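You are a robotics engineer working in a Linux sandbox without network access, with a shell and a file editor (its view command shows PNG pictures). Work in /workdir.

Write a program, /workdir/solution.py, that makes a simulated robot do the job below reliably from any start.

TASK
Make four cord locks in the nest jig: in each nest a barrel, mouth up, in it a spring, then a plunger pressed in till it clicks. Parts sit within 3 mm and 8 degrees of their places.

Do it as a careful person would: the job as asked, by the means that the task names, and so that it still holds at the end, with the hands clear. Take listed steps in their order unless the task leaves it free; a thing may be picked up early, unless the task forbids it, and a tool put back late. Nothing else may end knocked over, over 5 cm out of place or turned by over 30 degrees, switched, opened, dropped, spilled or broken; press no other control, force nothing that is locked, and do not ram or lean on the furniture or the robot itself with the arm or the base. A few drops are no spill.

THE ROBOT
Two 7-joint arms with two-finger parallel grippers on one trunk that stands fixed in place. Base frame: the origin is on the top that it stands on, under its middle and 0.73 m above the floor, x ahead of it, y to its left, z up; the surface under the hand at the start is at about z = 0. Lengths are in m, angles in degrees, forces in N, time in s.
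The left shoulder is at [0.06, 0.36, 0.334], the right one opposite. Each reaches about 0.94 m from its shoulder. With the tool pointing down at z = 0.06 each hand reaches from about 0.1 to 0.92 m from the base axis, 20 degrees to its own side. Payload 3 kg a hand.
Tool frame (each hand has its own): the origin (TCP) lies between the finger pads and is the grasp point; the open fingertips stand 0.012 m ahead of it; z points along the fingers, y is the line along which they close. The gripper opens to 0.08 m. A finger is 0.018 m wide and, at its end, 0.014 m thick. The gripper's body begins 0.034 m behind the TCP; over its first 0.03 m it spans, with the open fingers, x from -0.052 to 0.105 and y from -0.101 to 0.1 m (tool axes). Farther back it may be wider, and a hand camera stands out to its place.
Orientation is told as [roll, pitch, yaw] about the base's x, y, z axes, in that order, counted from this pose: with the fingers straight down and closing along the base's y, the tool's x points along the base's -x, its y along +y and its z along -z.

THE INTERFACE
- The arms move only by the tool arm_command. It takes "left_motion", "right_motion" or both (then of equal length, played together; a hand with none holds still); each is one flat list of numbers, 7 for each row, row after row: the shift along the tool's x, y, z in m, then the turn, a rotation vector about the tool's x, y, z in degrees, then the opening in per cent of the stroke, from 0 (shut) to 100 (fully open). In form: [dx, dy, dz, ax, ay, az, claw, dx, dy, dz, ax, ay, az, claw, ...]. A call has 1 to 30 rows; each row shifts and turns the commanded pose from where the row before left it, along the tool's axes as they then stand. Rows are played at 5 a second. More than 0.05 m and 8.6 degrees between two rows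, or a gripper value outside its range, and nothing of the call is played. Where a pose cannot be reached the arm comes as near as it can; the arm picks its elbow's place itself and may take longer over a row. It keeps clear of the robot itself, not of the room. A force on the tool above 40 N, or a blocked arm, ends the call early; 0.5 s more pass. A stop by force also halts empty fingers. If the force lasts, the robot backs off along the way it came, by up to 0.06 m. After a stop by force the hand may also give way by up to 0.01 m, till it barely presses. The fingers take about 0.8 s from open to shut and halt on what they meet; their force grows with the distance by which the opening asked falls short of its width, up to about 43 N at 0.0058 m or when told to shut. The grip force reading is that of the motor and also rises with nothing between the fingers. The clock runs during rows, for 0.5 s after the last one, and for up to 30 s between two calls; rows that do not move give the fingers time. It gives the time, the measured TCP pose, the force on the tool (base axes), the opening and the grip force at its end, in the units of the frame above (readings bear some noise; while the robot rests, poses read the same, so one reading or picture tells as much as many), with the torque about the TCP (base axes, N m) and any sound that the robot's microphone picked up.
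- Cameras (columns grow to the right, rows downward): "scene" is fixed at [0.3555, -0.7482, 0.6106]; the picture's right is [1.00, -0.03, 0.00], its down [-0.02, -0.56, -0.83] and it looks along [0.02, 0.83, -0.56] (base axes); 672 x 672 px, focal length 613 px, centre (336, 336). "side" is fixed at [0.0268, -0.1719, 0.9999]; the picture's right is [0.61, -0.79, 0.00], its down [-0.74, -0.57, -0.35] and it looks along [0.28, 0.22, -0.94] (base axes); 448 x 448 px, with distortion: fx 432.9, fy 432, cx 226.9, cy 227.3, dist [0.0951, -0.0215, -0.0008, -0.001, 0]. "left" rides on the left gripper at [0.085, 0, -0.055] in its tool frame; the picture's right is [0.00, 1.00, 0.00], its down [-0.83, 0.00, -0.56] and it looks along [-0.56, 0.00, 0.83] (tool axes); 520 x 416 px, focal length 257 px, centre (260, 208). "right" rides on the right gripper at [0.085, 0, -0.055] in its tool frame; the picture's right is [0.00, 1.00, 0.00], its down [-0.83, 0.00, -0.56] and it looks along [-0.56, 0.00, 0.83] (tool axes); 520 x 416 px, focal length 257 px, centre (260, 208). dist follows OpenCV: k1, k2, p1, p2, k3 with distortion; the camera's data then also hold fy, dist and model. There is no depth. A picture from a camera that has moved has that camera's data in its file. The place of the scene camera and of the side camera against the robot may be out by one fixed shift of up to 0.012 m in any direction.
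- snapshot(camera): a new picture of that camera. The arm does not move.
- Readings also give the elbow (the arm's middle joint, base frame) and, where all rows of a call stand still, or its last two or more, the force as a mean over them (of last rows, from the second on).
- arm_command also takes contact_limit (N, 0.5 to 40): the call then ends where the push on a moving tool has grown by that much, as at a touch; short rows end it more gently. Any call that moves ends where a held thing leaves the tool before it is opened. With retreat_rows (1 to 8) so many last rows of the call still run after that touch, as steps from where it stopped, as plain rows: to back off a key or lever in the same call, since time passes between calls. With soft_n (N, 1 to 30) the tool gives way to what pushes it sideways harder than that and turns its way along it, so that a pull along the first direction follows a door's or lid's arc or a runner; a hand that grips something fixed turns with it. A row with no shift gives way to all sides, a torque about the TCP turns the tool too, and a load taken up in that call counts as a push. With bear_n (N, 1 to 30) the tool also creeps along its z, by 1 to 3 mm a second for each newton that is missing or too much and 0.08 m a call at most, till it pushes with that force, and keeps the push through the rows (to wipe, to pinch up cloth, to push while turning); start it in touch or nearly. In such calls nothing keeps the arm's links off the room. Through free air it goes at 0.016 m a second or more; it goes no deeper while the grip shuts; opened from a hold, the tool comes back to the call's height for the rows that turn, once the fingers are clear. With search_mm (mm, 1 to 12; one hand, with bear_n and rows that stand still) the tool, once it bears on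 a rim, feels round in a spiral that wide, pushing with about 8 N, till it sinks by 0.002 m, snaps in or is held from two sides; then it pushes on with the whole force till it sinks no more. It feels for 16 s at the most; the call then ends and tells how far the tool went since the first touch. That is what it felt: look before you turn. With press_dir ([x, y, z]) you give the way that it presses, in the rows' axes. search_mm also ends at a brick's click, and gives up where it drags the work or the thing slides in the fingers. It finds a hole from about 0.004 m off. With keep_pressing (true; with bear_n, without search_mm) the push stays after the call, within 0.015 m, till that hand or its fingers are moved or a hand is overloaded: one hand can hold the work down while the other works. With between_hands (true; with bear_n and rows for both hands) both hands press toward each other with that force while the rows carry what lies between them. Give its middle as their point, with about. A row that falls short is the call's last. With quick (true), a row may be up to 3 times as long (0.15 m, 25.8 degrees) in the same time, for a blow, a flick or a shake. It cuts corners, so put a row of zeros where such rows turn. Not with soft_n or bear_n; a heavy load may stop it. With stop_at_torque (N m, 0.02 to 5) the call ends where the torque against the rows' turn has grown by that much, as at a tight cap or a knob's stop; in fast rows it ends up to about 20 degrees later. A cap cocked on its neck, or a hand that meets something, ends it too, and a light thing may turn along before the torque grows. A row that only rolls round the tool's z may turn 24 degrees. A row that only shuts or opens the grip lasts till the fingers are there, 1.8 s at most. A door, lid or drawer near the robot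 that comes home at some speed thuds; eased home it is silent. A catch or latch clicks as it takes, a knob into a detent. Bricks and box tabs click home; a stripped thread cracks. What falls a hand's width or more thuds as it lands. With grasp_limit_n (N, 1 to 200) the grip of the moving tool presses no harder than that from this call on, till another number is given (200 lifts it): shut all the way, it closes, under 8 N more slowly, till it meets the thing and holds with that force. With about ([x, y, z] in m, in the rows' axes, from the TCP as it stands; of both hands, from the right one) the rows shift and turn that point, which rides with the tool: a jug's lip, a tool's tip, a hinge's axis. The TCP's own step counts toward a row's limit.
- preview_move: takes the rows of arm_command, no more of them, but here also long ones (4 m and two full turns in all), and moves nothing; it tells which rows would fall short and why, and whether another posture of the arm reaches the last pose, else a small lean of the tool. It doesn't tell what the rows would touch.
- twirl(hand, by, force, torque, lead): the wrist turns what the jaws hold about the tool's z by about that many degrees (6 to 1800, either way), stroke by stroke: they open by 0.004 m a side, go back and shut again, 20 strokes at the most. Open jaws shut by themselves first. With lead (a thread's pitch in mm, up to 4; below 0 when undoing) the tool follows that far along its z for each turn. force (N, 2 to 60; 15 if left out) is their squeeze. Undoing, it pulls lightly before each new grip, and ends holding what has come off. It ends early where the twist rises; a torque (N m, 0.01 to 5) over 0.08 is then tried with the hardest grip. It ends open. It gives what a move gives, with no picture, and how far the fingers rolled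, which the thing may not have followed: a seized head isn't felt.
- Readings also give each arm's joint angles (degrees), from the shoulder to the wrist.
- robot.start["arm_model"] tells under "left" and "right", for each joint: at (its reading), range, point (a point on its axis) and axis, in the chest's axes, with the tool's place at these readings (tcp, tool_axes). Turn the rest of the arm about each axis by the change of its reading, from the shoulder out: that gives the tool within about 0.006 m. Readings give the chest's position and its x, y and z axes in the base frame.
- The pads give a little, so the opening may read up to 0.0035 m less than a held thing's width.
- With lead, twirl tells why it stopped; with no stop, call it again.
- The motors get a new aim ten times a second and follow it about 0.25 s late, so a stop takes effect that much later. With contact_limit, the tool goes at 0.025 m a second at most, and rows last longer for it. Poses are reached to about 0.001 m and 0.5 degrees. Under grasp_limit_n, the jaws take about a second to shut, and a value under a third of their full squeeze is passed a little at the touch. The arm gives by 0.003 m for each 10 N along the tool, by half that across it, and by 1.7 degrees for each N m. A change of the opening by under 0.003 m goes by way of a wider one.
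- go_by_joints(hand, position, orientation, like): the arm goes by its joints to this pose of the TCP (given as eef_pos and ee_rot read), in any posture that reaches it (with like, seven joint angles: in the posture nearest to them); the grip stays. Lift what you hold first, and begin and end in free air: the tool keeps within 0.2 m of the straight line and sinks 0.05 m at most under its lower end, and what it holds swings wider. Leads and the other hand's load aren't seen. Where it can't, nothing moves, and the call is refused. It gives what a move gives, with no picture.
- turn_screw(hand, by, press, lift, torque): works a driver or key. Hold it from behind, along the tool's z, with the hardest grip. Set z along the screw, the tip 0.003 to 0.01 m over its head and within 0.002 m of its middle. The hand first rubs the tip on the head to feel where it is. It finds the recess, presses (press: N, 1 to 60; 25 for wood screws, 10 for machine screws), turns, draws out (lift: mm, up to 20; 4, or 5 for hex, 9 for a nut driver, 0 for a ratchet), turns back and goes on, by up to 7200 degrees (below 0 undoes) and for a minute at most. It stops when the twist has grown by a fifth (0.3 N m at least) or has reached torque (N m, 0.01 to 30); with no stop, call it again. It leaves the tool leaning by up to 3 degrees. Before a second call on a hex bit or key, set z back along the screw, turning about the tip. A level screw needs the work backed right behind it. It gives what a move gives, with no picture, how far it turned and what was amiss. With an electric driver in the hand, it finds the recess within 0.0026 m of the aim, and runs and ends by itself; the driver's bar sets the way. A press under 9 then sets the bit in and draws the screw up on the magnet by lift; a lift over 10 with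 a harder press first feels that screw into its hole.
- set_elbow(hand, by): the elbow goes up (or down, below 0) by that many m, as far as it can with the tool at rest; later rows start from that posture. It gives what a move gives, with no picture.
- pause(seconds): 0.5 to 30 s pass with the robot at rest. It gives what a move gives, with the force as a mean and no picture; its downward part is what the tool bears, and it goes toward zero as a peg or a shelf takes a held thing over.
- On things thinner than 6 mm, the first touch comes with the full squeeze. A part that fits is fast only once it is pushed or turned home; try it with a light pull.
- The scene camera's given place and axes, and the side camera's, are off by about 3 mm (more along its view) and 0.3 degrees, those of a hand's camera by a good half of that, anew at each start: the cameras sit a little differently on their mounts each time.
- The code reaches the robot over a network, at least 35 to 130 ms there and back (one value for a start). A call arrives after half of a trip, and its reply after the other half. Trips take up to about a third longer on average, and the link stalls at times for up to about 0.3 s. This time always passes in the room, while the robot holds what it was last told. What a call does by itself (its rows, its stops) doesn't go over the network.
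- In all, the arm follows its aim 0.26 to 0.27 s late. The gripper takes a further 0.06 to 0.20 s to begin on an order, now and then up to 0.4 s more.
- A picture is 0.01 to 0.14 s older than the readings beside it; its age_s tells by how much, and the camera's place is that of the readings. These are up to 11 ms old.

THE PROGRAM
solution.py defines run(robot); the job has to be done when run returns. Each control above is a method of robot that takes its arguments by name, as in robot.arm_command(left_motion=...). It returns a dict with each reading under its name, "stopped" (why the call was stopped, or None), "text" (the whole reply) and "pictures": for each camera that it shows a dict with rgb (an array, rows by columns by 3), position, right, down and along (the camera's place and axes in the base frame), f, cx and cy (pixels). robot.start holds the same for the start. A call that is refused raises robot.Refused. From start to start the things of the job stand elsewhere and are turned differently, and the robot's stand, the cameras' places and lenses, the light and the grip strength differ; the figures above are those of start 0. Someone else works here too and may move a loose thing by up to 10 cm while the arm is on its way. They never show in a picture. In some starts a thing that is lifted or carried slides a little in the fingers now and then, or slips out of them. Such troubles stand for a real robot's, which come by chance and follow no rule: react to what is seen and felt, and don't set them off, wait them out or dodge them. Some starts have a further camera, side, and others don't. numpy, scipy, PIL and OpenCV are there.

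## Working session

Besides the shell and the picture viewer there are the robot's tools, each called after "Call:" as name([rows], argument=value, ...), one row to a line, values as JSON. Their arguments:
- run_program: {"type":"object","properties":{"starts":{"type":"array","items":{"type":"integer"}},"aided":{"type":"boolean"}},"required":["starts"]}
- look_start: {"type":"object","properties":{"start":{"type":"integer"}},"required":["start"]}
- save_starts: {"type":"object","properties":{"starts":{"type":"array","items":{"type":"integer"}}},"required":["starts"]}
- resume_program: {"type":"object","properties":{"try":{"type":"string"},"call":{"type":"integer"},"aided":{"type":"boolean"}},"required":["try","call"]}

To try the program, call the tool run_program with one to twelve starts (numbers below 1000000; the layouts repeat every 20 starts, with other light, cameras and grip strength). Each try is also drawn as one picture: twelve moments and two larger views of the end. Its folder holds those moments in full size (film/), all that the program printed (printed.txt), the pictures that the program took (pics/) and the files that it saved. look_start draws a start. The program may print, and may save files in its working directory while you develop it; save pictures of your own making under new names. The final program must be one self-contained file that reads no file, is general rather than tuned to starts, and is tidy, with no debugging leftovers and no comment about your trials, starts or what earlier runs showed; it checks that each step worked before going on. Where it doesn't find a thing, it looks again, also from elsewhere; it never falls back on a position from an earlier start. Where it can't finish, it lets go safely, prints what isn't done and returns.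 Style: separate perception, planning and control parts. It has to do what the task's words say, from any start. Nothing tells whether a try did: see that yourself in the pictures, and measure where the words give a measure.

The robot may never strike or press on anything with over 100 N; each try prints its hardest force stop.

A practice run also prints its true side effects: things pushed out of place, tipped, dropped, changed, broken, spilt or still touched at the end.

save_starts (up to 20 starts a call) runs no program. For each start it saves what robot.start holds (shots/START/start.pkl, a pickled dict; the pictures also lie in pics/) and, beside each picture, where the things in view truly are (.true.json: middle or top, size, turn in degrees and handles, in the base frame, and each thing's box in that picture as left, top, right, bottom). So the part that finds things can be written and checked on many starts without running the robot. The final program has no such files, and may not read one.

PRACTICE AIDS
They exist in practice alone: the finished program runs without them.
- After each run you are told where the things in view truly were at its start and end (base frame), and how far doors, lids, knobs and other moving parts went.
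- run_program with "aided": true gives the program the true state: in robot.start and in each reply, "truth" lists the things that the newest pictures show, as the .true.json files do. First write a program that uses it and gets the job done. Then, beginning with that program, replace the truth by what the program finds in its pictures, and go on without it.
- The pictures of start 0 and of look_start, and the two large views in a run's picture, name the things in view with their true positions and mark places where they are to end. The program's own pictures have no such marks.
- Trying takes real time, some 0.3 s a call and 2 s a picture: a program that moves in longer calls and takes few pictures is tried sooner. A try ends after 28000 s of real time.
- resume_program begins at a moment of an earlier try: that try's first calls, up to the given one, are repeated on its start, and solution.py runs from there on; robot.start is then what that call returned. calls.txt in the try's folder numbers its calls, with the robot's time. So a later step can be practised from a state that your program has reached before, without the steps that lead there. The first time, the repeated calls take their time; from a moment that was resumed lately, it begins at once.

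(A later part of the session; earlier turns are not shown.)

Call:
run_program(starts=[100,102,103,105,106,107,108,111,117,118], aided=true)

```text
start 100: the program ran to its end; ended at 892 s after 595 calls; force stops 0; side effects: none; picture: runs/012_start100/film.png
truly, at the start (base frame, m): big ball barrel middle [0.164, -0.046, 0.012], turned 107.0 degrees; short steel spring middle [0.311, -0.174, 0.009], turned -14.0 degrees; big ball barrel middle [0.389, -0.036, 0.012], turned -152.0 degrees; big ball barrel middle [0.255, -0.036, 0.012], turned -39.0 degrees; short steel spring middle [0.427, 0.07, 0.003], turned 121.0 degrees; big ball barrel middle [0.207, 0.052, 0.012], turned 166.0 degrees; short steel spring middle [0.145, -0.155, 0.003], turned -47.0 degrees; big plunger middle [0.182, -0.113, 0.01], turned -10.0 degrees; big plunger middle [0.385, -0.096, 0.01], turned 121.0 degrees; big plunger middle [0.196, -0.223, 0.01], turned -63.0 degrees; big plunger middle [0.454, -0.23, 0.01], turned -85.0 degrees; set of cord locks leaflet middle [0.559, 0.074, 0.133], turned -89.0 degrees; spacer sleeve middle [0.375, -0.34, 0.038], turned 90.0 degrees; short steel spring coils middle [0.427, 0.07, 0.01], slid to 0.0 (shut 0.0, open 0.007); palm press leaflet middle [0.554, -0.54, 0.133], turned -90.0 degrees; spring and plunger holder middle [0.33, -0.195, 0.006], turned -90.0 degrees
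truly, at the end (base frame, m): big ball barrel middle [0.305, 0.022, 0.02], turned 90.0 degrees; big ball barrel middle [0.305, -0.023, 0.02], turned -94.0 degrees; big ball barrel middle [0.305, -0.068, 0.02], turned -37.0 degrees; big ball barrel middle [0.305, 0.067, 0.02], turned -131.0 degrees; big plunger middle [0.305, -0.023, 0.033], turned 50.0 degrees; big plunger middle [0.305, -0.068, 0.033], turned 76.0 degrees; big plunger middle [0.196, -0.223, 0.01], turned -63.0 degrees; big plunger middle [0.454, -0.23, 0.01], turned -85.0 degrees; palm press leaflet middle [0.554, -0.54, 0.133], turned -90.0 degrees; spacer sleeve middle [0.375, -0.4, 0.038], turned 90.0 degrees; spacer sleeve middle [0.375, -0.34, 0.038], turned 90.0 degrees; steel ram middle [0.38, -0.755, 0.057], turned 90.0 degrees; black thumb nut middle [0.315, -0.395, 0.008], turned 90.0 degrees; funnel and spout holder middle [0.335, 0.69, 0.009], turned -90.0 degrees; green press bridge middle [0.315, -0.68, 0.012], turned 0.0 degrees; yellow inlet funnel middle [0.335, 0.76, 0.031], turned 90.0 degrees
truly, parts that move: short steel spring coils slides from 0 (shut) to 7 (open) mm: 0 at the start, 0 to 0.5 on the way, 0 at the end

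start 102: the program ran to its end; ended at 739 s after 497 calls; force stops 0; side effects: none; picture: runs/012_start102/film.png
truly, at the start (base frame, m): big ball barrel middle [0.405, -0.028, 0.012], turned -136.0 degrees; big ball barrel middle [0.176, 0.15, 0.012], turned 128.0 degrees; short steel spring middle [0.22, -0.236, 0.003], turned 152.0 degrees; big ball barrel middle [0.235, 0.052, 0.012], turned -145.0 degrees; big ball barrel middle [0.412, 0.101, 0.012], turned -135.0 degrees; short steel spring middle [0.254, -0.068, 0.003], turned -120.0 degrees; big plunger middle [0.407, 0.042, 0.01], turned 105.0 degrees; big plunger middle [0.555, -0.163, 0.01], turned 9.0 degrees; big plunger middle [0.168, -0.126, 0.01], turned -172.0 degrees; big plunger middle [0.424, -0.241, 0.01], turned 48.0 degrees; set of cord locks leaflet middle [0.547, 0.102, 0.133], turned -89.0 degrees; spacer sleeve middle [0.375, -0.29, 0.038], turned 90.0 degrees; spacer sleeve middle [0.375, -0.35, 0.038], turned 90.0 degrees; palm press leaflet middle [0.554, -0.49, 0.133], turned -90.0 degrees; black thumb nut middle [0.315, -0.345, 0.008], turned 90.0 degrees; black thumb nut middle [0.27, -0.29, 0.008], turned 90.0 degrees
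truly, at the end (base frame, m): big ball barrel middle [0.305, 0.027, 0.02], turned -76.0 degrees; big ball barrel middle [0.306, 0.118, 0.02], turned 97.0 degrees; short steel spring middle [0.22, -0.236, 0.003], turned 152.0 degrees; big ball barrel middle [0.305, -0.018, 0.02], turned -145.0 degrees; big ball barrel middle [0.305, 0.072, 0.02], turned -74.0 degrees; big plunger middle [0.407, 0.042, 0.01], turned 105.0 degrees; big plunger middle [0.555, -0.163, 0.01], turned 9.0 degrees; big plunger middle [0.168, -0.126, 0.01], turned -172.0 degrees; big plunger middle [0.424, -0.241, 0.01], turned 48.0 degrees; palm press leaflet middle [0.554, -0.49, 0.133], turned -90.0 degrees; steel ram middle [0.38, -0.705, 0.057], turned 90.0 degrees; spacer sleeve middle [0.375, -0.35, 0.038], turned 90.0 degrees; green press bridge middle [0.315, -0.63, 0.012], turned 0.0 degrees; ram holder middle [0.38, -0.705, 0.019], turned -90.0 degrees; spacer sleeve middle [0.375, -0.29, 0.038], turned 90.0 degrees; black thumb nut middle [0.315, -0.345, 0.008], turned 90.0 degrees
truly, parts that move: short steel spring coils slides from 0 (shut) to 7 (open) mm: 0 at the start, 0 to 0 on the way, 0 at the end

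start 103: the program ran to its end; ended at 724 s after 487 calls; force stops 0; side effects: none; picture: runs/012_start103/film.png
truly, at the start (base frame, m): big ball barrel middle [0.186, -0.103, 0.012], turned -74.0 degrees; big ball barrel middle [0.102, 0.129, 0.012], turned -176.0 degrees; big ball barrel middle [0.282, 0.324, 0.012], turned -21.0 degrees; big ball barrel middle [0.32, 0.275, 0.012], turned -85.0 degrees; big plunger middle [0.346, 0.055, 0.01], turned -36.0 degrees; big plunger middle [0.386, 0.002, 0.01], turned 42.0 degrees; big plunger middle [0.346, -0.057, 0.01], turned -127.0 degrees; big plunger middle [0.326, 0.103, 0.01], turned -7.0 degrees; set of cord locks leaflet middle [0.53, -0.043, 0.133], turned -89.0 degrees; spacer sleeve middle [0.325, -0.34, 0.038], turned 90.0 degrees; spring and plunger holder middle [0.28, -0.195, 0.006], turned -90.0 degrees; spacer sleeve middle [0.325, -0.4, 0.038], turned 90.0 degrees; palm press leaflet middle [0.504, -0.54, 0.133], turned -90.0 degrees; black thumb nut middle [0.265, -0.395, 0.008], turned 90.0 degrees
truly, at the end (base frame, m): big ball barrel middle [0.255, -0.068, 0.02], turned -59.0 degrees; big ball barrel middle [0.255, -0.023, 0.02], turned -116.0 degrees; big ball barrel middle [0.255, 0.068, 0.02], turned 160.0 degrees; big ball barrel middle [0.255, 0.023, 0.02], turned -86.0 degrees; big plunger middle [0.346, 0.055, 0.01], turned -36.0 degrees; big plunger middle [0.386, 0.002, 0.01], turned 42.0 degrees; big plunger middle [0.346, -0.057, 0.01], turned -127.0 degrees; big plunger middle [0.326, 0.103, 0.01], turned -7.0 degrees; palm press leaflet middle [0.504, -0.54, 0.133], turned -90.0 degrees; spacer sleeve middle [0.325, -0.4, 0.038], turned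 90.0 degrees; spacer sleeve middle [0.325, -0.34, 0.038], turned 90.0 degrees; steel ram middle [0.33, -0.755, 0.057], turned 90.0 degrees; black thumb nut middle [0.265, -0.395, 0.008], turned 90.0 degrees; funnel and spout holder middle [0.285, 0.69, 0.009], turned -90.0 degrees; green press bridge middle [0.265, -0.68, 0.012], turned 0.0 degrees; ram holder middle [0.33, -0.755, 0.019], turned -90.0 degrees
truly, parts that move: short steel spring coils slides from 0 (shut) to 7 (open) mm: 0 at the start, 0 to 0 on the way, 0 at the end

start 105: the program ran to its end; ended at 769 s after 512 calls; force stops 0; side effects: none; picture: runs/012_start105/film.png
truly, at the start (base frame, m): big ball barrel middle [0.152, -0.024, 0.012], turned 50.0 degrees; big ball barrel middle [0.195, 0.097, 0.012], turned 114.0 degrees; big ball barrel middle [0.34, 0.342, 0.012], turned 49.0 degrees; short steel spring middle [0.397, 0.065, 0.003], turned -176.0 degrees; big ball barrel middle [0.365, 0.025, 0.012], turned -179.0 degrees; big plunger middle [0.376, 0.116, 0.01], turned -1.0 degrees; big plunger middle [0.206, 0.036, 0.01], turned 118.0 degrees; big plunger middle [0.349, 0.068, 0.01], turned 45.0 degrees; big plunger middle [0.229, 0.103, 0.01], turned 97.0 degrees; set of cord locks leaflet middle [0.593, 0.063, 0.133], turned -80.0 degrees; palm press leaflet middle [0.554, -0.49, 0.133], turned -90.0 degrees; spacer sleeve middle [0.375, -0.29, 0.038], turned 90.0 degrees; spacer sleeve middle [0.375, -0.35, 0.038], turned 90.0 degrees; red barrel tray middle [0.315, 0.245, 0.006], turned -90.0 degrees; short steel spring coils middle [0.397, 0.065, 0.01], slid to 0.0 (shut 0.0, open 0.007); short steel spring coils middle [0.374, -0.079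, 0.01], slid to 0.0 (shut 0.0, open 0.007)
truly, at the end (base frame, m): big ball barrel middle [0.305, 0.073, 0.02], turned -24.0 degrees; short steel spring middle [0.193, -0.213, 0.003], turned -34.0 degrees; big ball barrel middle [0.305, 0.027, 0.02], turned 41.0 degrees; big ball barrel middle [0.305, 0.117, 0.02], turned 35.0 degrees; big ball barrel middle [0.305, -0.018, 0.02], turned -164.0 degrees; big plunger middle [0.376, 0.116, 0.01], turned -1.0 degrees; big plunger middle [0.206, 0.036, 0.01], turned 118.0 degrees; big plunger middle [0.349, 0.068, 0.01], turned 45.0 degrees; big plunger middle [0.229, 0.103, 0.01], turned 97.0 degrees; palm press leaflet middle [0.554, -0.49, 0.133], turned -90.0 degrees; steel ram middle [0.38, -0.705, 0.057], turned 90.0 degrees; spacer sleeve middle [0.375, -0.35, 0.038], turned 90.0 degrees; green press bridge middle [0.315, -0.63, 0.012], turned 0.0 degrees; ram holder middle [0.38, -0.705, 0.019], turned -90.0 degrees; spacer sleeve middle [0.375, -0.29, 0.038], turned 90.0 degrees; black thumb nut middle [0.315, -0.345, 0.008], turned 90.0 degrees
truly, parts that move: short steel spring coils slides from 0 (shut) to 7 (open) mm: 0 at the start, 0 to 0 on the way, 0 at the end

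start 106: the program ran to its end; ended at 474 s after 358 calls; force stops 0; side effects: none; picture: runs/012_start106/film.png
truly, at the start (base frame, m): big ball barrel middle [0.393, 0.039, 0.012], turned 167.0 degrees; big ball barrel middle [0.181, 0.076, 0.012], turned -119.0 degrees; short steel spring middle [0.177, -0.174, 0.003], turned -20.0 degrees; big ball barrel middle [0.451, 0.211, 0.012], turned -43.0 degrees; short steel spring middle [0.406, -0.122, 0.003], turned -54.0 degrees; big ball barrel middle [0.376, 0.087, 0.012], turned -176.0 degrees; big plunger middle [0.135, -0.088, 0.01], turned -176.0 degrees; big plunger middle [0.122, -0.014, 0.01], turned 28.0 degrees; big plunger middle [0.411, -0.292, 0.01], turned 120.0 degrees; big plunger middle [0.207, -0.033, 0.01], turned 21.0 degrees; palm press leaflet middle [0.554, -0.54, 0.133], turned -90.0 degrees; spacer sleeve middle [0.375, -0.34, 0.038], turned 90.0 degrees; spacer sleeve middle [0.375, -0.4, 0.038], turned 90.0 degrees; set of cord locks leaflet middle [0.569, -0.047, 0.133], turned -96.0 degrees; short steel spring coils middle [0.406, -0.122, 0.01], slid to 0.0 (shut 0.0, open 0.007); black thumb nut middle [0.315, -0.395, 0.008], turned 90.0 degrees
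truly, at the end (base frame, m): big ball barrel middle [0.305, -0.067, 0.02], turned -179.0 degrees; big ball barrel middle [0.305, 0.023, 0.02], turned -146.0 degrees; big ball barrel middle [0.306, 0.067, 0.02], turned 48.0 degrees; big ball barrel middle [0.305, -0.022, 0.02], turned -109.0 degrees; big plunger middle [0.305, -0.022, 0.033], turned -176.0 degrees; big plunger middle [0.305, 0.023, 0.033], turned -28.0 degrees; big plunger middle [0.306, 0.067, 0.033], turned 150.0 degrees; big plunger middle [0.305, -0.067, 0.033], turned 36.0 degrees; palm press leaflet middle [0.554, -0.54, 0.133], turned -90.0 degrees; spacer sleeve middle [0.375, -0.4, 0.038], turned 90.0 degrees; spacer sleeve middle [0.375, -0.34, 0.038], turned 90.0 degrees; steel ram middle [0.38, -0.755, 0.057], turned 90.0 degrees; black thumb nut middle [0.315, -0.395, 0.008], turned 90.0 degrees; green press bridge middle [0.315, -0.68, 0.012], turned 0.0 degrees; brass nest die middle [0.255, -0.405, 0.01], turned 90.0 degrees; ram holder middle [0.38, -0.755, 0.019], turned -90.0 degrees
truly, parts that move: short steel spring coils slides from 0 (shut) to 7 (open) mm: 0 at the start, 0 to 0.5 on the way, 0.3 at the end

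start 107: the program ran to its end; ended at 806 s after 600 calls; force stops 0; side effects: none; picture: runs/012_start107/film.png
truly, at the start (base frame, m): big ball barrel middle [0.23, 0.035, 0.012], turned -110.0 degrees; big ball barrel middle [0.409, -0.01, 0.012], turned 86.0 degrees; big ball barrel middle [0.384, 0.284, 0.012], turned 24.0 degrees; big ball barrel middle [0.213, -0.034, 0.012], turned 130.0 degrees; big plunger middle [0.374, -0.083, 0.01], turned 27.0 degrees; big plunger middle [0.404, 0.038, 0.01], turned -78.0 degrees; big plunger middle [0.131, -0.255, 0.01], turned -143.0 degrees; big plunger middle [0.483, -0.233, 0.01], turned 74.0 degrees; set of cord locks leaflet middle [0.585, 0.025, 0.133], turned -101.0 degrees; spacer sleeve middle [0.375, -0.34, 0.038], turned 90.0 degrees; spacer sleeve middle [0.375, -0.4, 0.038], turned 90.0 degrees; palm press leaflet middle [0.554, -0.54, 0.133], turned -90.0 degrees; short steel spring coils middle [0.376, -0.27, 0.01], slid to 0.0 (shut 0.0, open 0.007); black thumb nut middle [0.315, -0.395, 0.008], turned 90.0 degrees; black thumb nut middle [0.27, -0.34, 0.008], turned 90.0 degrees; spring and plunger holder middle [0.33, -0.195, 0.006], turned -90.0 degrees
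truly, at the end (base frame, m): big ball barrel middle [0.304, -0.023, 0.02], turned -152.0 degrees; big ball barrel middle [0.304, 0.023, 0.02], turned 55.0 degrees; big ball barrel middle [0.304, 0.067, 0.02], turned 39.0 degrees; big ball barrel middle [0.305, -0.068, 0.02], turned 111.0 degrees; big plunger middle [0.305, -0.068, 0.033], turned -3.0 degrees; big plunger middle [0.304, -0.023, 0.033], turned -123.0 degrees; big plunger middle [0.131, -0.255, 0.01], turned -143.0 degrees; big plunger middle [0.304, 0.023, 0.033], turned 104.0 degrees; palm press leaflet middle [0.554, -0.54, 0.133], turned -90.0 degrees; spacer sleeve middle [0.375, -0.4, 0.038], turned 90.0 degrees; spacer sleeve middle [0.375, -0.34, 0.038], turned 90.0 degrees; steel ram middle [0.38, -0.755, 0.057], turned 90.0 degrees; black thumb nut middle [0.315, -0.395, 0.008], turned 90.0 degrees; funnel and spout holder middle [0.335, 0.69, 0.009], turned -90.0 degrees; green press bridge middle [0.315, -0.68, 0.012], turned 0.0 degrees; brass nest die middle [0.255, -0.405, 0.01], turned 90.0 degrees
truly, parts that move: short steel spring coils slides from 0 (shut) to 7 (open) mm: 0 at the start, 0 to 0.5 on the way, 0 at the end

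start 108: the program ran to its end; ended at 421 s after 340 calls; force stops 0; side effects: none; picture: runs/012_start108/film.png
truly, at the start (base frame, m): big ball barrel middle [0.49, 0.279, 0.012], turned -34.0 degrees; short steel spring middle [0.146, -0.155, 0.003], turned -54.0 degrees; big ball barrel middle [0.35, -0.109, 0.012], turned 124.0 degrees; short steel spring middle [0.382, -0.004, 0.003], turned 38.0 degrees; big ball barrel middle [0.112, 0.229, 0.012], turned 28.0 degrees; short steel spring middle [0.372, -0.059, 0.003], turned 96.0 degrees; big ball barrel middle [0.178, 0.073, 0.012], turned 66.0 degrees; short steel spring middle [0.211, -0.101, 0.003], turned 97.0 degrees; big plunger middle [0.241, -0.003, 0.01], turned -117.0 degrees; big plunger middle [0.192, 0.014, 0.01], turned 69.0 degrees; big plunger middle [0.183, -0.037, 0.01], turned -41.0 degrees; big plunger middle [0.158, -0.084, 0.01], turned 26.0 degrees; set of cord locks leaflet middle [0.591, -0.011, 0.133], turned -88.0 degrees; red barrel tray middle [0.315, 0.195, 0.006], turned -90.0 degrees; short steel spring coils middle [0.372, -0.059, 0.01], slid to 0.0 (shut 0.0, open 0.007); funnel and spout holder middle [0.335, 0.69, 0.009], turned -90.0 degrees
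truly, at the end (base frame, m): big ball barrel middle [0.305, 0.067, 0.02], turned 72.0 degrees; big ball barrel middle [0.305, -0.067, 0.02], turned 141.0 degrees; big ball barrel middle [0.304, 0.023, 0.02], turned 133.0 degrees; big ball barrel middle [0.305, -0.022, 0.02], turned 68.0 degrees; big plunger middle [0.305, -0.067, 0.033], turned -87.0 degrees; big plunger middle [0.305, -0.022, 0.033], turned 81.0 degrees; big plunger middle [0.304, 0.023, 0.033], turned -12.0 degrees; big plunger middle [0.305, 0.067, 0.033], turned 16.0 degrees; palm press leaflet middle [0.554, -0.54, 0.133], turned -90.0 degrees; spacer sleeve middle [0.375, -0.4, 0.038], turned 90.0 degrees; spacer sleeve middle [0.375, -0.34, 0.038], turned 90.0 degrees; steel ram middle [0.38, -0.755, 0.057], turned 90.0 degrees; black thumb nut middle [0.315, -0.395, 0.008], turned 90.0 degrees; funnel and spout holder middle [0.335, 0.69, 0.009], turned -90.0 degrees; green press bridge middle [0.315, -0.68, 0.012], turned 0.0 degrees; brass nest die middle [0.255, -0.405, 0.01], turned 90.0 degrees
truly, parts that move: short steel spring coils slides from 0 (shut) to 7 (open) mm: 0 at the start, 0 to 0.5 on the way, 0.3 at the end

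start 111: the program ran to its end; ended at 830 s after 598 calls; force stops 0; side effects: none; picture: runs/012_start111/film.png
truly, at the start (base frame, m): big ball barrel middle [0.24, -0.06, 0.012], turned 9.0 degrees; big ball barrel middle [0.149, -0.063, 0.012], turned 143.0 degrees; big ball barrel middle [0.214, 0.006, 0.012], turned 11.0 degrees; big ball barrel middle [0.235, 0.217, 0.016], turned -115.0 degrees; big plunger middle [0.197, -0.207, 0.01], turned 177.0 degrees; big plunger middle [0.399, 0.086, 0.01], turned -20.0 degrees; big plunger middle [0.396, -0.016, 0.01], turned -54.0 degrees; big plunger middle [0.156, -0.24, 0.01], turned -148.0 degrees; set of cord locks leaflet middle [0.562, 0.011, 0.133], turned -96.0 degrees; spacer sleeve middle [0.375, -0.34, 0.038], turned 90.0 degrees; red barrel tray middle [0.221, 0.214, 0.006], turned -75.0 degrees; spring and plunger holder middle [0.33, -0.195, 0.006], turned -90.0 degrees; spacer sleeve middle [0.375, -0.4, 0.038], turned 90.0 degrees
truly, at the end (base frame, m): big ball barrel middle [0.305, -0.068, 0.02], turned 6.0 degrees; big ball barrel middle [0.305, 0.022, 0.02], turned 142.0 degrees; big ball barrel middle [0.306, -0.022, 0.02], turned 57.0 degrees; big ball barrel middle [0.306, 0.068, 0.02], turned -161.0 degrees; big plunger middle [0.305, 0.022, 0.033], turned 102.0 degrees; big plunger middle [0.306, -0.022, 0.033], turned 42.0 degrees; big plunger middle [0.305, -0.068, 0.033], turned -98.0 degrees; big plunger middle [0.156, -0.24, 0.01], turned -148.0 degrees; palm press leaflet middle [0.554, -0.54, 0.133], turned -90.0 degrees; spacer sleeve middle [0.375, -0.4, 0.038], turned 90.0 degrees; spacer sleeve middle [0.375, -0.34, 0.038], turned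 90.0 degrees; steel ram middle [0.38, -0.755, 0.057], turned 90.0 degrees; black thumb nut middle [0.315, -0.395, 0.008], turned 90.0 degrees; funnel and spout holder middle [0.335, 0.69, 0.009], turned -90.0 degrees; green press bridge middle [0.315, -0.68, 0.012], turned 0.0 degrees; brass nest die middle [0.255, -0.405, 0.01], turned 90.0 degrees
truly, parts that move: short steel spring coils slides from 0 (shut) to 7 (open) mm: 0 at the start, 0 to 0.5 on the way, 0 at the end

start 117: the program ran to its end; ended at 887 s after 592 calls; force stops 0; side effects: none; picture: runs/012_start117/film.png
truly, at the start (base frame, m): big ball barrel middle [0.353, 0.224, 0.012], turned 160.0 degrees; short steel spring middle [0.15, -0.177, 0.003], turned -136.0 degrees; big ball barrel middle [0.074, -0.068, 0.012], turned 19.0 degrees; short steel spring middle [0.335, -0.426, 0.003], turned -27.0 degrees; big ball barrel middle [0.141, -0.101, 0.012], turned 46.0 degrees; short steel spring middle [0.352, -0.212, 0.003], turned 4.0 degrees; big ball barrel middle [0.205, -0.114, 0.012], turned 38.0 degrees; big plunger middle [0.24, 0.013, 0.01], turned -47.0 degrees; big plunger middle [0.492, -0.323, 0.01], turned -125.0 degrees; big plunger middle [0.309, -0.031, 0.019], turned -60.0 degrees; big plunger middle [0.383, -0.393, 0.01], turned 108.0 degrees; set of cord locks leaflet middle [0.557, -0.067, 0.133], turned -97.0 degrees; spacer sleeve middle [0.375, -0.44, 0.038], turned 90.0 degrees; spacer sleeve middle [0.375, -0.5, 0.038], turned 90.0 degrees; short steel spring coils middle [0.335, -0.426, 0.01], slid to 0.0 (shut 0.0, open 0.007); black thumb nut middle [0.315, -0.495, 0.008], turned 90.0 degrees
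truly, at the end (base frame, m): big ball barrel middle [0.305, -0.032, 0.02], turned 161.0 degrees; big ball barrel middle [0.305, -0.078, 0.02], turned 76.0 degrees; big ball barrel middle [0.305, -0.123, 0.02], turned 30.0 degrees; big ball barrel middle [0.305, -0.167, 0.02], turned 36.0 degrees; big plunger middle [0.305, -0.167, 0.033], turned -47.0 degrees; big plunger middle [0.492, -0.323, 0.01], turned -125.0 degrees; big plunger middle [0.457, 0.29, 0.01], turned -48.0 degrees; big plunger middle [0.383, -0.393, 0.01], turned 108.0 degrees; spacer sleeve middle [0.375, -0.5, 0.038], turned 90.0 degrees; palm press leaflet middle [0.554, -0.64, 0.133], turned -90.0 degrees; spacer sleeve middle [0.375, -0.44, 0.038], turned 90.0 degrees; black thumb nut middle [0.315, -0.495, 0.008], turned 90.0 degrees; brass nest die middle [0.255, -0.505, 0.01], turned 90.0 degrees; black thumb nut middle [0.27, -0.44, 0.008], turned 90.0 degrees; spring and plunger holder middle [0.33, -0.295, 0.006], turned -90.0 degrees; steel ram middle [0.38, -0.855, 0.057], turned 90.0 degrees
truly, parts that move: short steel spring coils slides from 0 (shut) to 7 (open) mm: 0 at the start, 0 to 0.5 on the way, 0 at the end

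start 118: the program ran to its end; ended at 644 s after 461 calls; force stops 0; side effects: none; picture: runs/012_start118/film.png
truly, at the start (base frame, m): big ball barrel middle [0.153, -0.018, 0.012], turned -4.0 degrees; short steel spring middle [0.234, -0.009, 0.003], turned 112.0 degrees; big ball barrel middle [0.085, -0.006, 0.012], turned 57.0 degrees; big ball barrel middle [0.399, -0.011, 0.012], turned 124.0 degrees; short steel spring middle [0.441, 0.101, 0.003], turned -102.0 degrees; big ball barrel middle [0.206, -0.062, 0.012], turned -142.0 degrees; short steel spring middle [0.433, -0.375, 0.003], turned -14.0 degrees; big plunger middle [0.223, -0.089, 0.009], turned 167.0 degrees; big plunger middle [0.417, -0.175, 0.01], turned 74.0 degrees; big plunger middle [0.384, -0.069, 0.01], turned -151.0 degrees; big plunger middle [0.204, -0.347, 0.01], turned 141.0 degrees; palm press leaflet middle [0.554, -0.59, 0.133], turned -90.0 degrees; set of cord locks leaflet middle [0.581, -0.101, 0.133], turned -97.0 degrees; spacer sleeve middle [0.375, -0.45, 0.038], turned 90.0 degrees; spacer sleeve middle [0.375, -0.39, 0.038], turned 90.0 degrees; short steel spring coils middle [0.433, -0.375, 0.01], slid to 0.0 (shut 0.0, open 0.007)
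truly, at the end (base frame, m): big ball barrel middle [0.305, -0.027, 0.02], turned -49.0 degrees; big ball barrel middle [0.305, 0.017, 0.02], turned 126.0 degrees; big ball barrel middle [0.305, -0.072, 0.02], turned 63.0 degrees; short steel spring middle [0.305, -0.072, 0.014], turned -132.0 degrees; big ball barrel middle [0.306, -0.118, 0.02], turned -96.0 degrees; big plunger middle [0.223, -0.089, 0.009], turned 167.0 degrees; big plunger middle [0.417, -0.175, 0.01], turned 74.0 degrees; big plunger middle [0.384, -0.069, 0.01], turned -151.0 degrees; big plunger middle [0.204, -0.347, 0.01], turned 141.0 degrees; palm press leaflet middle [0.554, -0.59, 0.133], turned -90.0 degrees; spacer sleeve middle [0.375, -0.45, 0.038], turned 90.0 degrees; spacer sleeve middle [0.375, -0.39, 0.038], turned 90.0 degrees; black thumb nut middle [0.315, -0.445, 0.008], turned 90.0 degrees; brass nest die middle [0.255, -0.455, 0.01], turned 90.0 degrees; black thumb nut middle [0.27, -0.39, 0.008], turned 90.0 degrees; steel ram middle [0.38, -0.805, 0.057], turned 90.0 degrees
truly, parts that move: short steel spring coils slides from 0 (shut) to 7 (open) mm: 0 at the start, 0 to 0.3 on the way, 0 at the end
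```

```bash
cd /workdir; for r in runs/012_*; do echo "$r $(tail -1 $r/out.txt) snaps $(grep -c '^   \..*heard: snap' $r/out.txt) presses $(grep -c ^press $r/out.txt)"; grep -B1 SETBACK $r/out.txt | grep -v '^--' | sed 's/.*contact_limit.: [0-9]*} //' | paste - - | cut -c1-200; done
```

```text
runs/012_start100 real 786 cpu 136 snaps 2 presses 2
   . 119 shot 45 right	SETBACK bad width
   . go_by_joints REFUSED it found no way there; nothing moved {'position': [0.219, -0.232, 0.092], 'orientation': [-0.0, 20.0, -20.0], 'like': [69.783, 36.329, 1.717, 101.686, 17.511, 56.065, 39.665]
   . go_by_joints REFUSED it found no way there; nothing moved {'position': [0.198, -0.223, 0.092], 'orientation': [0.0, -15.0, -165.0], 'like': [71.161, 29.82, 3.254, 115.367, 22.457, 37.278, -109.24
   . go_by_joints REFUSED it found no way there; nothing moved {'position': [0.199, -0.223, 0.092], 'orientation': [0.0, -15.0, -165.0], 'like': [71.141, 29.839, 3.252, 115.331, 22.445, 37.299, -109.2
   . go_by_joints REFUSED it found no way there; nothing moved {'position': [0.198, -0.223, 0.092], 'orientation': [0.0, -15.0, -165.0], 'like': [71.162, 29.842, 3.253, 115.328, 22.447, 37.294, -109.2
runs/012_start102 real 624 cpu 97 snaps 0 presses 0
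   . go_by_joints REFUSED it found no way there; nothing moved {'position': [0.221, -0.234, 0.17], 'orientation': [0.0, 0.0, -140.0], 'like': [74.835, 23.056, -0.0, 112.326, -0.0, 44.625, -65.177]}	SE
   . go_by_joints REFUSED it found no way there; nothing moved {'position': [0.221, -0.233, 0.17], 'orientation': [0.0, 0.0, -140.0], 'like': [74.844, 22.899, -0.0, 112.578, -0.0, 44.53, -65.168]}	SET
   . go_by_joints REFUSED it found no way there; nothing moved {'position': [0.221, -0.233, 0.17], 'orientation': [0.0, 0.0, -140.0], 'like': [74.844, 22.899, -0.0, 112.578, -0.0, 44.53, -65.168]}	SET
   . go_by_joints REFUSED it found no way there; nothing moved {'position': [0.221, -0.233, 0.17], 'orientation': [0.0, 0.0, -140.0], 'like': [74.852, 22.877, -0.0, 112.614, -0.0, 44.516, -65.159]}	SE
   . go_by_joints REFUSED it found no way there; nothing moved {'position': [0.221, -0.233, 0.17], 'orientation': [0.0, 0.0, -140.0], 'like': [74.855, 22.895, -0.0, 112.585, -0.0, 44.527, -65.156]}	SE
runs/012_start103 real 614 cpu 99 snaps 0 presses 0
   . go_by_joints REFUSED it found no way there; nothing moved {'position': [0.234, -0.294, 0.092], 'orientation': [-0.0, 20.0, 20.0], 'like': [68.708, 40.732, 3.343, 96.319, 25.416, 45.479, 72.843]}	
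   . go_by_joints REFUSED it found no way there; nothing moved {'position': [0.233, -0.294, 0.13], 'orientation': [-0.0, 20.0, 20.0], 'like': [69.618, 36.643, 2.057, 97.077, 25.344, 48.743, 73.959]}	S
   . go_by_joints REFUSED it found no way there; nothing moved {'position': [0.234, -0.294, 0.13], 'orientation': [-0.0, 20.0, 20.0], 'like': [69.605, 36.712, 2.057, 96.958, 25.321, 48.793, 73.978]}	S
   . go_by_joints REFUSED it found no way there; nothing moved {'position': [0.234, -0.294, 0.13], 'orientation': [-0.0, 20.0, 20.0], 'like': [69.589, 36.681, 2.056, 97.009, 25.328, 48.779, 73.951]}	S
   . go_by_joints REFUSED it found no way there; nothing moved {'position': [0.234, -0.294, 0.13], 'orientation': [-0.0, 20.0, 20.0], 'like': [69.584, 36.644, 2.056, 97.073, 25.339, 48.757, 73.931]}	S
runs/012_start105 real 708 cpu 122 snaps 0 presses 0
   . go_by_joints REFUSED it found no way there; nothing moved {'position': [0.195, -0.212, 0.092], 'orientation': [0.0, -15.0, 180.0], 'like': [71.538, 29.529, 2.563, 114.93, 20.004, 41.592, -121.906
   . go_by_joints REFUSED it found no way there; nothing moved {'position': [0.195, -0.212, 0.092], 'orientation': [0.0, -15.0, 180.0], 'like': [71.58, 29.556, 2.565, 114.884, 20.003, 41.599, -121.859
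   . go_by_joints REFUSED it found no way there; nothing moved {'position': [0.196, -0.212, 0.092], 'orientation': [0.0, -15.0, 180.0], 'like': [71.517, 29.566, 2.562, 114.864, 19.987, 41.624, -121.90
   . go_by_joints REFUSED it found no way there; nothing moved {'position': [0.195, -0.212, 0.092], 'orientation': [0.0, -15.0, 180.0], 'like': [71.543, 29.577, 2.563, 114.846, 19.988, 41.624, -121.88
   . go_by_joints REFUSED it found no way there; nothing moved {'position': [0.196, -0.212, 0.092], 'orientation': [0.0, -15.0, 180.0], 'like': [71.523, 29.535, 2.562, 114.918, 19.999, 41.601, -121.91
runs/012_start106 real 411 cpu 57 snaps 4 presses 4
runs/012_start107 real 725 cpu 113 snaps 3 presses 3
   . 116 shot 45 right	SETBACK bad width
   . go_by_joints REFUSED it found no way there; nothing moved {'position': [0.151, -0.237, 0.092], 'orientation': [0.0, -20.0, -140.0], 'like': [74.769, 28.573, 5.624, 120.132, 35.689, 25.678, -92.17
   . go_by_joints REFUSED it found no way there; nothing moved {'position': [0.15, -0.238, 0.092], 'orientation': [0.0, -20.0, -140.0], 'like': [74.798, 28.625, 5.625, 120.046, 35.639, 25.694, -92.097
   . go_by_joints REFUSED it found no way there; nothing moved {'position': [0.15, -0.238, 0.092], 'orientation': [0.0, -20.0, -140.0], 'like': [74.822, 28.619, 5.627, 120.058, 35.646, 25.679, -92.081
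   . go_by_joints REFUSED it found no way there; nothing moved {'position': [0.15, -0.237, 0.092], 'orientation': [0.0, -20.0, -140.0], 'like': [74.794, 28.581, 5.626, 120.12, 35.682, 25.671, -92.144]
runs/012_start108 real 409 cpu 56 snaps 4 presses 4
runs/012_start111 real 709 cpu 110 snaps 3 presses 3
   . 290 t383 l 6 x [ -1.1  -1.1 -69.3]  -> [399.6, 84.0, 91.7] [-0.2, 0.1, -0.2] F [0.5, 0.3, -0.8] w 0.2 ['stopped in row 6 (left hand): the held thing left the tool; the commanded pose is now the m
   . go_by_joints REFUSED it found no way there; nothing moved {'position': [0.18, -0.24, 0.092], 'orientation': [0.0, 20.0, 0.0], 'like': [72.323, 33.329, 2.665, 108.267, 24.824, 46.698, 56.154]}	SET
   . go_by_joints REFUSED it found no way there; nothing moved {'position': [0.216, -0.222, 0.092], 'orientation': [-0.0, 20.0, -40.0], 'like': [71.376, 36.845, 1.054, 99.993, 11.37, 60.733, 25.205]}	
   . go_by_joints REFUSED it found no way there; nothing moved {'position': [0.18, -0.24, 0.092], 'orientation': [0.0, 20.0, 0.0], 'like': [72.323, 33.329, 2.665, 108.267, 24.824, 46.698, 56.154]}	SET
   . go_by_joints REFUSED it found no way there; nothing moved {'position': [0.18, -0.24, 0.092], 'orientation': [0.0, 20.0, 0.0], 'like': [72.329, 33.361, 2.664, 108.21, 24.814, 46.719, 56.173]}	SETB
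runs/012_start117 real 745 cpu 120 snaps 1 presses 1
   . 310 shot 108 left	SETBACK no clear way
   . 379 shot 136 left	SETBACK no clear way
   . 448 shot 164 left	SETBACK no clear way
   . 517 shot 192 left	SETBACK no clear way
   . 586 shot 220 left	SETBACK no clear way
runs/012_start118 real 559 cpu 88 snaps 0 presses 0
   . go_by_joints REFUSED it found no way there; nothing moved {'position': [0.225, -0.281, 0.092], 'orientation': [0.0, 20.0, 40.0], 'like': [69.489, 36.273, 4.31, 106.024, 29.705, 33.412, 88.409]}	S
   . go_by_joints REFUSED it found no way there; nothing moved {'position': [0.228, -0.304, 0.092], 'orientation': [-0.0, 20.0, -20.0], 'like': [70.718, 48.263, 1.792, 80.262, 15.828, 64.93, 43.594]}	
   . go_by_joints REFUSED it found no way there; nothing moved {'position': [0.225, -0.282, 0.092], 'orientation': [0.0, 20.0, 40.0], 'like': [69.452, 36.309, 4.305, 105.956, 29.683, 33.455, 88.396]}	
   . go_by_joints REFUSED it found no way there; nothing moved {'position': [0.229, -0.304, 0.092], 'orientation': [-0.0, 20.0, -20.0], 'like': [70.662, 48.232, 1.79, 80.315, 15.818, 64.922, 43.54]}	S
   . go_by_joints REFUSED it found no way there; nothing moved {'position': [0.229, -0.305, 0.092], 'orientation': [-0.0, 20.0, -20.0], 'like': [70.71, 48.371, 1.792, 80.066, 15.812, 65.017, 43.614]}	
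```

```bash
cd /workdir && ls -la . src dev runs | head -120 && wc -l src/*.py
```

```text
.:
total 140
drwxr-xr-x  9 agent agent  4096 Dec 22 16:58 .
drwxr-xr-x 22 root  root   4096 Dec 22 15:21 ..
-rw-r--r--  1 agent agent 24606 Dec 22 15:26 all.txt
drwxr-xr-x  2 agent agent  4096 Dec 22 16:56 dev
drwxr-xr-x  2 agent agent  4096 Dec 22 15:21 pics
drwxr-xr-x 39 agent agent  4096 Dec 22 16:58 runs
drwxr-xr-x 22 agent agent  4096 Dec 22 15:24 shots
-rw-r--r--  1 agent agent 73180 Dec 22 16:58 solution.py
drwxr-xr-x  2 agent agent  4096 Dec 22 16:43 src
drwxr-xr-x  3 agent agent  4096 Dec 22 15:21 start0
drwxr-xr-x  2 agent agent  4096 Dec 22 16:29 v

dev:
total 140
drwxr-xr-x 2 agent agent 4096 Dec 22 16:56 .
drwxr-xr-x 9 agent agent 4096 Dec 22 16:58 ..
-rw-r--r-- 1 agent agent 3000 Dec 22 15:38 base.py
-rw-r--r-- 1 agent agent 3893 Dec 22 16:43 data.py
-rw-r--r-- 1 agent agent 1163 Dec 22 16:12 exp.py
-rw-r--r-- 1 agent agent  686 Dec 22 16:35 exp2.py
-rw-r--r-- 1 agent agent 1323 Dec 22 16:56 exp3.py
-rw-r--r-- 1 agent agent  251 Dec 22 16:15 hm.py
-rw-r--r-- 1 agent agent  281 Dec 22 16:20 mk.py
-rw-r--r-- 1 agent agent  711 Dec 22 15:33 mont.py
-rw-r--r-- 1 agent agent  445 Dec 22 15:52 show.py
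-rw-r--r-- 1 agent agent 2518 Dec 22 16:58 spy.py
-rw-r--r-- 1 agent agent 1242 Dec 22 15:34 t1.py
-rw-r--r-- 1 agent agent  635 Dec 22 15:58 t10.py
-rw-r--r-- 1 agent agent  197 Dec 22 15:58 t11.py
-rw-r--r-- 1 agent agent  690 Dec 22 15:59 t12.py
-rw-r--r-- 1 agent agent  820 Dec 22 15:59 t13.py
-rw-r--r-- 1 agent agent  408 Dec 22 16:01 t14.py
-rw-r--r-- 1 agent agent 1799 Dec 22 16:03 t15.py
-rw-r--r-- 1 agent agent 1179 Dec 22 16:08 t16.py
-rw-r--r-- 1 agent agent  849 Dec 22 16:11 t17.py
-rw-r--r-- 1 agent agent  478 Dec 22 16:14 t18.py
-rw-r--r-- 1 agent agent 1461 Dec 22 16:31 t19.py
-rw-r--r-- 1 agent agent 1919 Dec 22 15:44 t2.py
-rw-r--r-- 1 agent agent 1460 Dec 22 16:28 t20.py
-rw-r--r-- 1 agent agent  338 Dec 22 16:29 t21.py
-rw-r--r-- 1 agent agent 1141 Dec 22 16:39 t22.py
-rw-r--r-- 1 agent agent 1061 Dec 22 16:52 t23.py
-rw-r--r-- 1 agent agent 1635 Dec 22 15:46 t3.py
-rw-r--r-- 1 agent agent  527 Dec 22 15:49 t4.py
-rw-r--r-- 1 agent agent 1904 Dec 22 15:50 t5.py
-rw-r--r-- 1 agent agent  682 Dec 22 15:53 t6.py
-rw-r--r-- 1 agent agent  562 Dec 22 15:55 t7.py
-rw-r--r-- 1 agent agent 1329 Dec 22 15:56 t8.py
-rw-r--r-- 1 agent agent 1386 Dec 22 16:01 t9.py

runs:
total 156
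drwxr-xr-x 39 agent agent 4096 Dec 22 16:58 .
drwxr-xr-x  9 agent agent 4096 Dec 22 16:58 ..
drwxr-xr-x  4 agent agent 4096 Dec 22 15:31 002_start0
drwxr-xr-x  4 agent agent 4096 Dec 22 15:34 003_start0
drwxr-xr-x  4 agent agent 4096 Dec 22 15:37 004_start0
drwxr-xr-x  4 agent agent 4096 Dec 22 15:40 005_start0
drwxr-xr-x  4 agent agent 4096 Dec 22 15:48 006_start2
drwxr-xr-x  4 agent agent 4096 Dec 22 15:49 007_start12
drwxr-xr-x  4 agent agent 4096 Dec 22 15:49 007_start13
drwxr-xr-x  4 agent agent 4096 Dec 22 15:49 007_start14
drwxr-xr-x  4 agent agent 4096 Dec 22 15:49 007_start17
drwxr-xr-x  4 agent agent 4096 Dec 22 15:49 007_start18
drwxr-xr-x  4 agent agent 4096 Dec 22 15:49 007_start19
drwxr-xr-x  4 agent agent 4096 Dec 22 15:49 007_start5
drwxr-xr-x  4 agent agent 4096 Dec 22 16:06 008_start100
drwxr-xr-x  4 agent agent 4096 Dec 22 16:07 008_start102
drwxr-xr-x  4 agent agent 4096 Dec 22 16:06 008_start104
drwxr-xr-x  4 agent agent 4096 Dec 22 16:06 008_start105
drwxr-xr-x  4 agent agent 4096 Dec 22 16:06 008_start109
drwxr-xr-x  4 agent agent 4096 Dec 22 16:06 008_start111
drwxr-xr-x  4 agent agent 4096 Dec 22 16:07 008_start113
drwxr-xr-x  4 agent agent 4096 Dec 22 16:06 008_start114
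drwxr-xr-x  4 agent agent 4096 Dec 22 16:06 008_start117
drwxr-xr-x  4 agent agent 4096 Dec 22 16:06 008_start118
drwxr-xr-x  4 agent agent 4096 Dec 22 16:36 009_start109
drwxr-xr-x  4 agent agent 4096 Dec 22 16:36 009_start118
drwxr-xr-x  4 agent agent 4096 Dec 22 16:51 010_start101
drwxr-xr-x  4 agent agent 4096 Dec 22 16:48 010_start103
drwxr-xr-x  4 agent agent 4096 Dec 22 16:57 011_start103
drwxr-xr-x  4 agent agent 4096 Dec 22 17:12 012_start100
drwxr-xr-x  4 agent agent 4096 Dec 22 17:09 012_start102
drwxr-xr-x  4 agent agent 4096 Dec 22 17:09 012_start103
drwxr-xr-x  4 agent agent 4096 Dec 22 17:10 012_start105
drwxr-xr-x  4 agent agent 4096 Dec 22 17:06 012_start106
drwxr-xr-x  4 agent agent 4096 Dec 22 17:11 012_start107
drwxr-xr-x  4 agent agent 4096 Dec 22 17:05 012_start108
drwxr-xr-x  4 agent agent 4096 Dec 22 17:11 012_start111
drwxr-xr-x  4 agent agent 4096 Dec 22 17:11 012_start117
drwxr-xr-x  4 agent agent 4096 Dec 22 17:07 012_start118

src:
total 108
drwxr-xr-x 2 agent agent 4096 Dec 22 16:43 .
drwxr-xr-x 9 agent agent 4096 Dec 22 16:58 ..
-rw-r--r-- 1 agent agent 3002 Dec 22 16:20 00_head.py
-rw-r--r-- 1 agent agent 9200 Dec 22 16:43 10_view.py
-rw-r--r-- 1 agent agent 4633 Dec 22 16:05 11_jig.py
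-rw-r--r-- 1 agent agent 9074 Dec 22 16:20 12_parts.py
-rw-r--r-- 1 agent agent 5673 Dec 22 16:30 13_scene.py
-rw-r--r-- 1 agent agent 1544 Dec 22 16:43 14_close.py
-rw-r--r-- 1 agent agent 5613 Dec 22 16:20 20_kin.py
-rw-r--r-- 1 agent agent 3973 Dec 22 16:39 21_space.py
-rw-r--r-- 1 agent agent 9419 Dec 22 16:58 22_plan.py
-rw-r--r-- 1 agent agent 5595 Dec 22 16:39 23_grasp.py
-rw-r--r-- 1 agent agent 4167 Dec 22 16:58 30_arm.py
-rw-r--r-- 1 agent agent 8769 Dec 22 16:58 31_job.py
   90 src/00_head.py
  230 src/10_view.py
  102 src/11_jig.py
  209 src/12_parts.py
  117 src/13_scene.py
   34 src/14_close.py
  107 src/20_kin.py
   84 src/21_space.py
  186 src/22_plan.py
  125 src/23_grasp.py
   93 src/30_arm.py
  190 src/31_job.py
 1567 total
```

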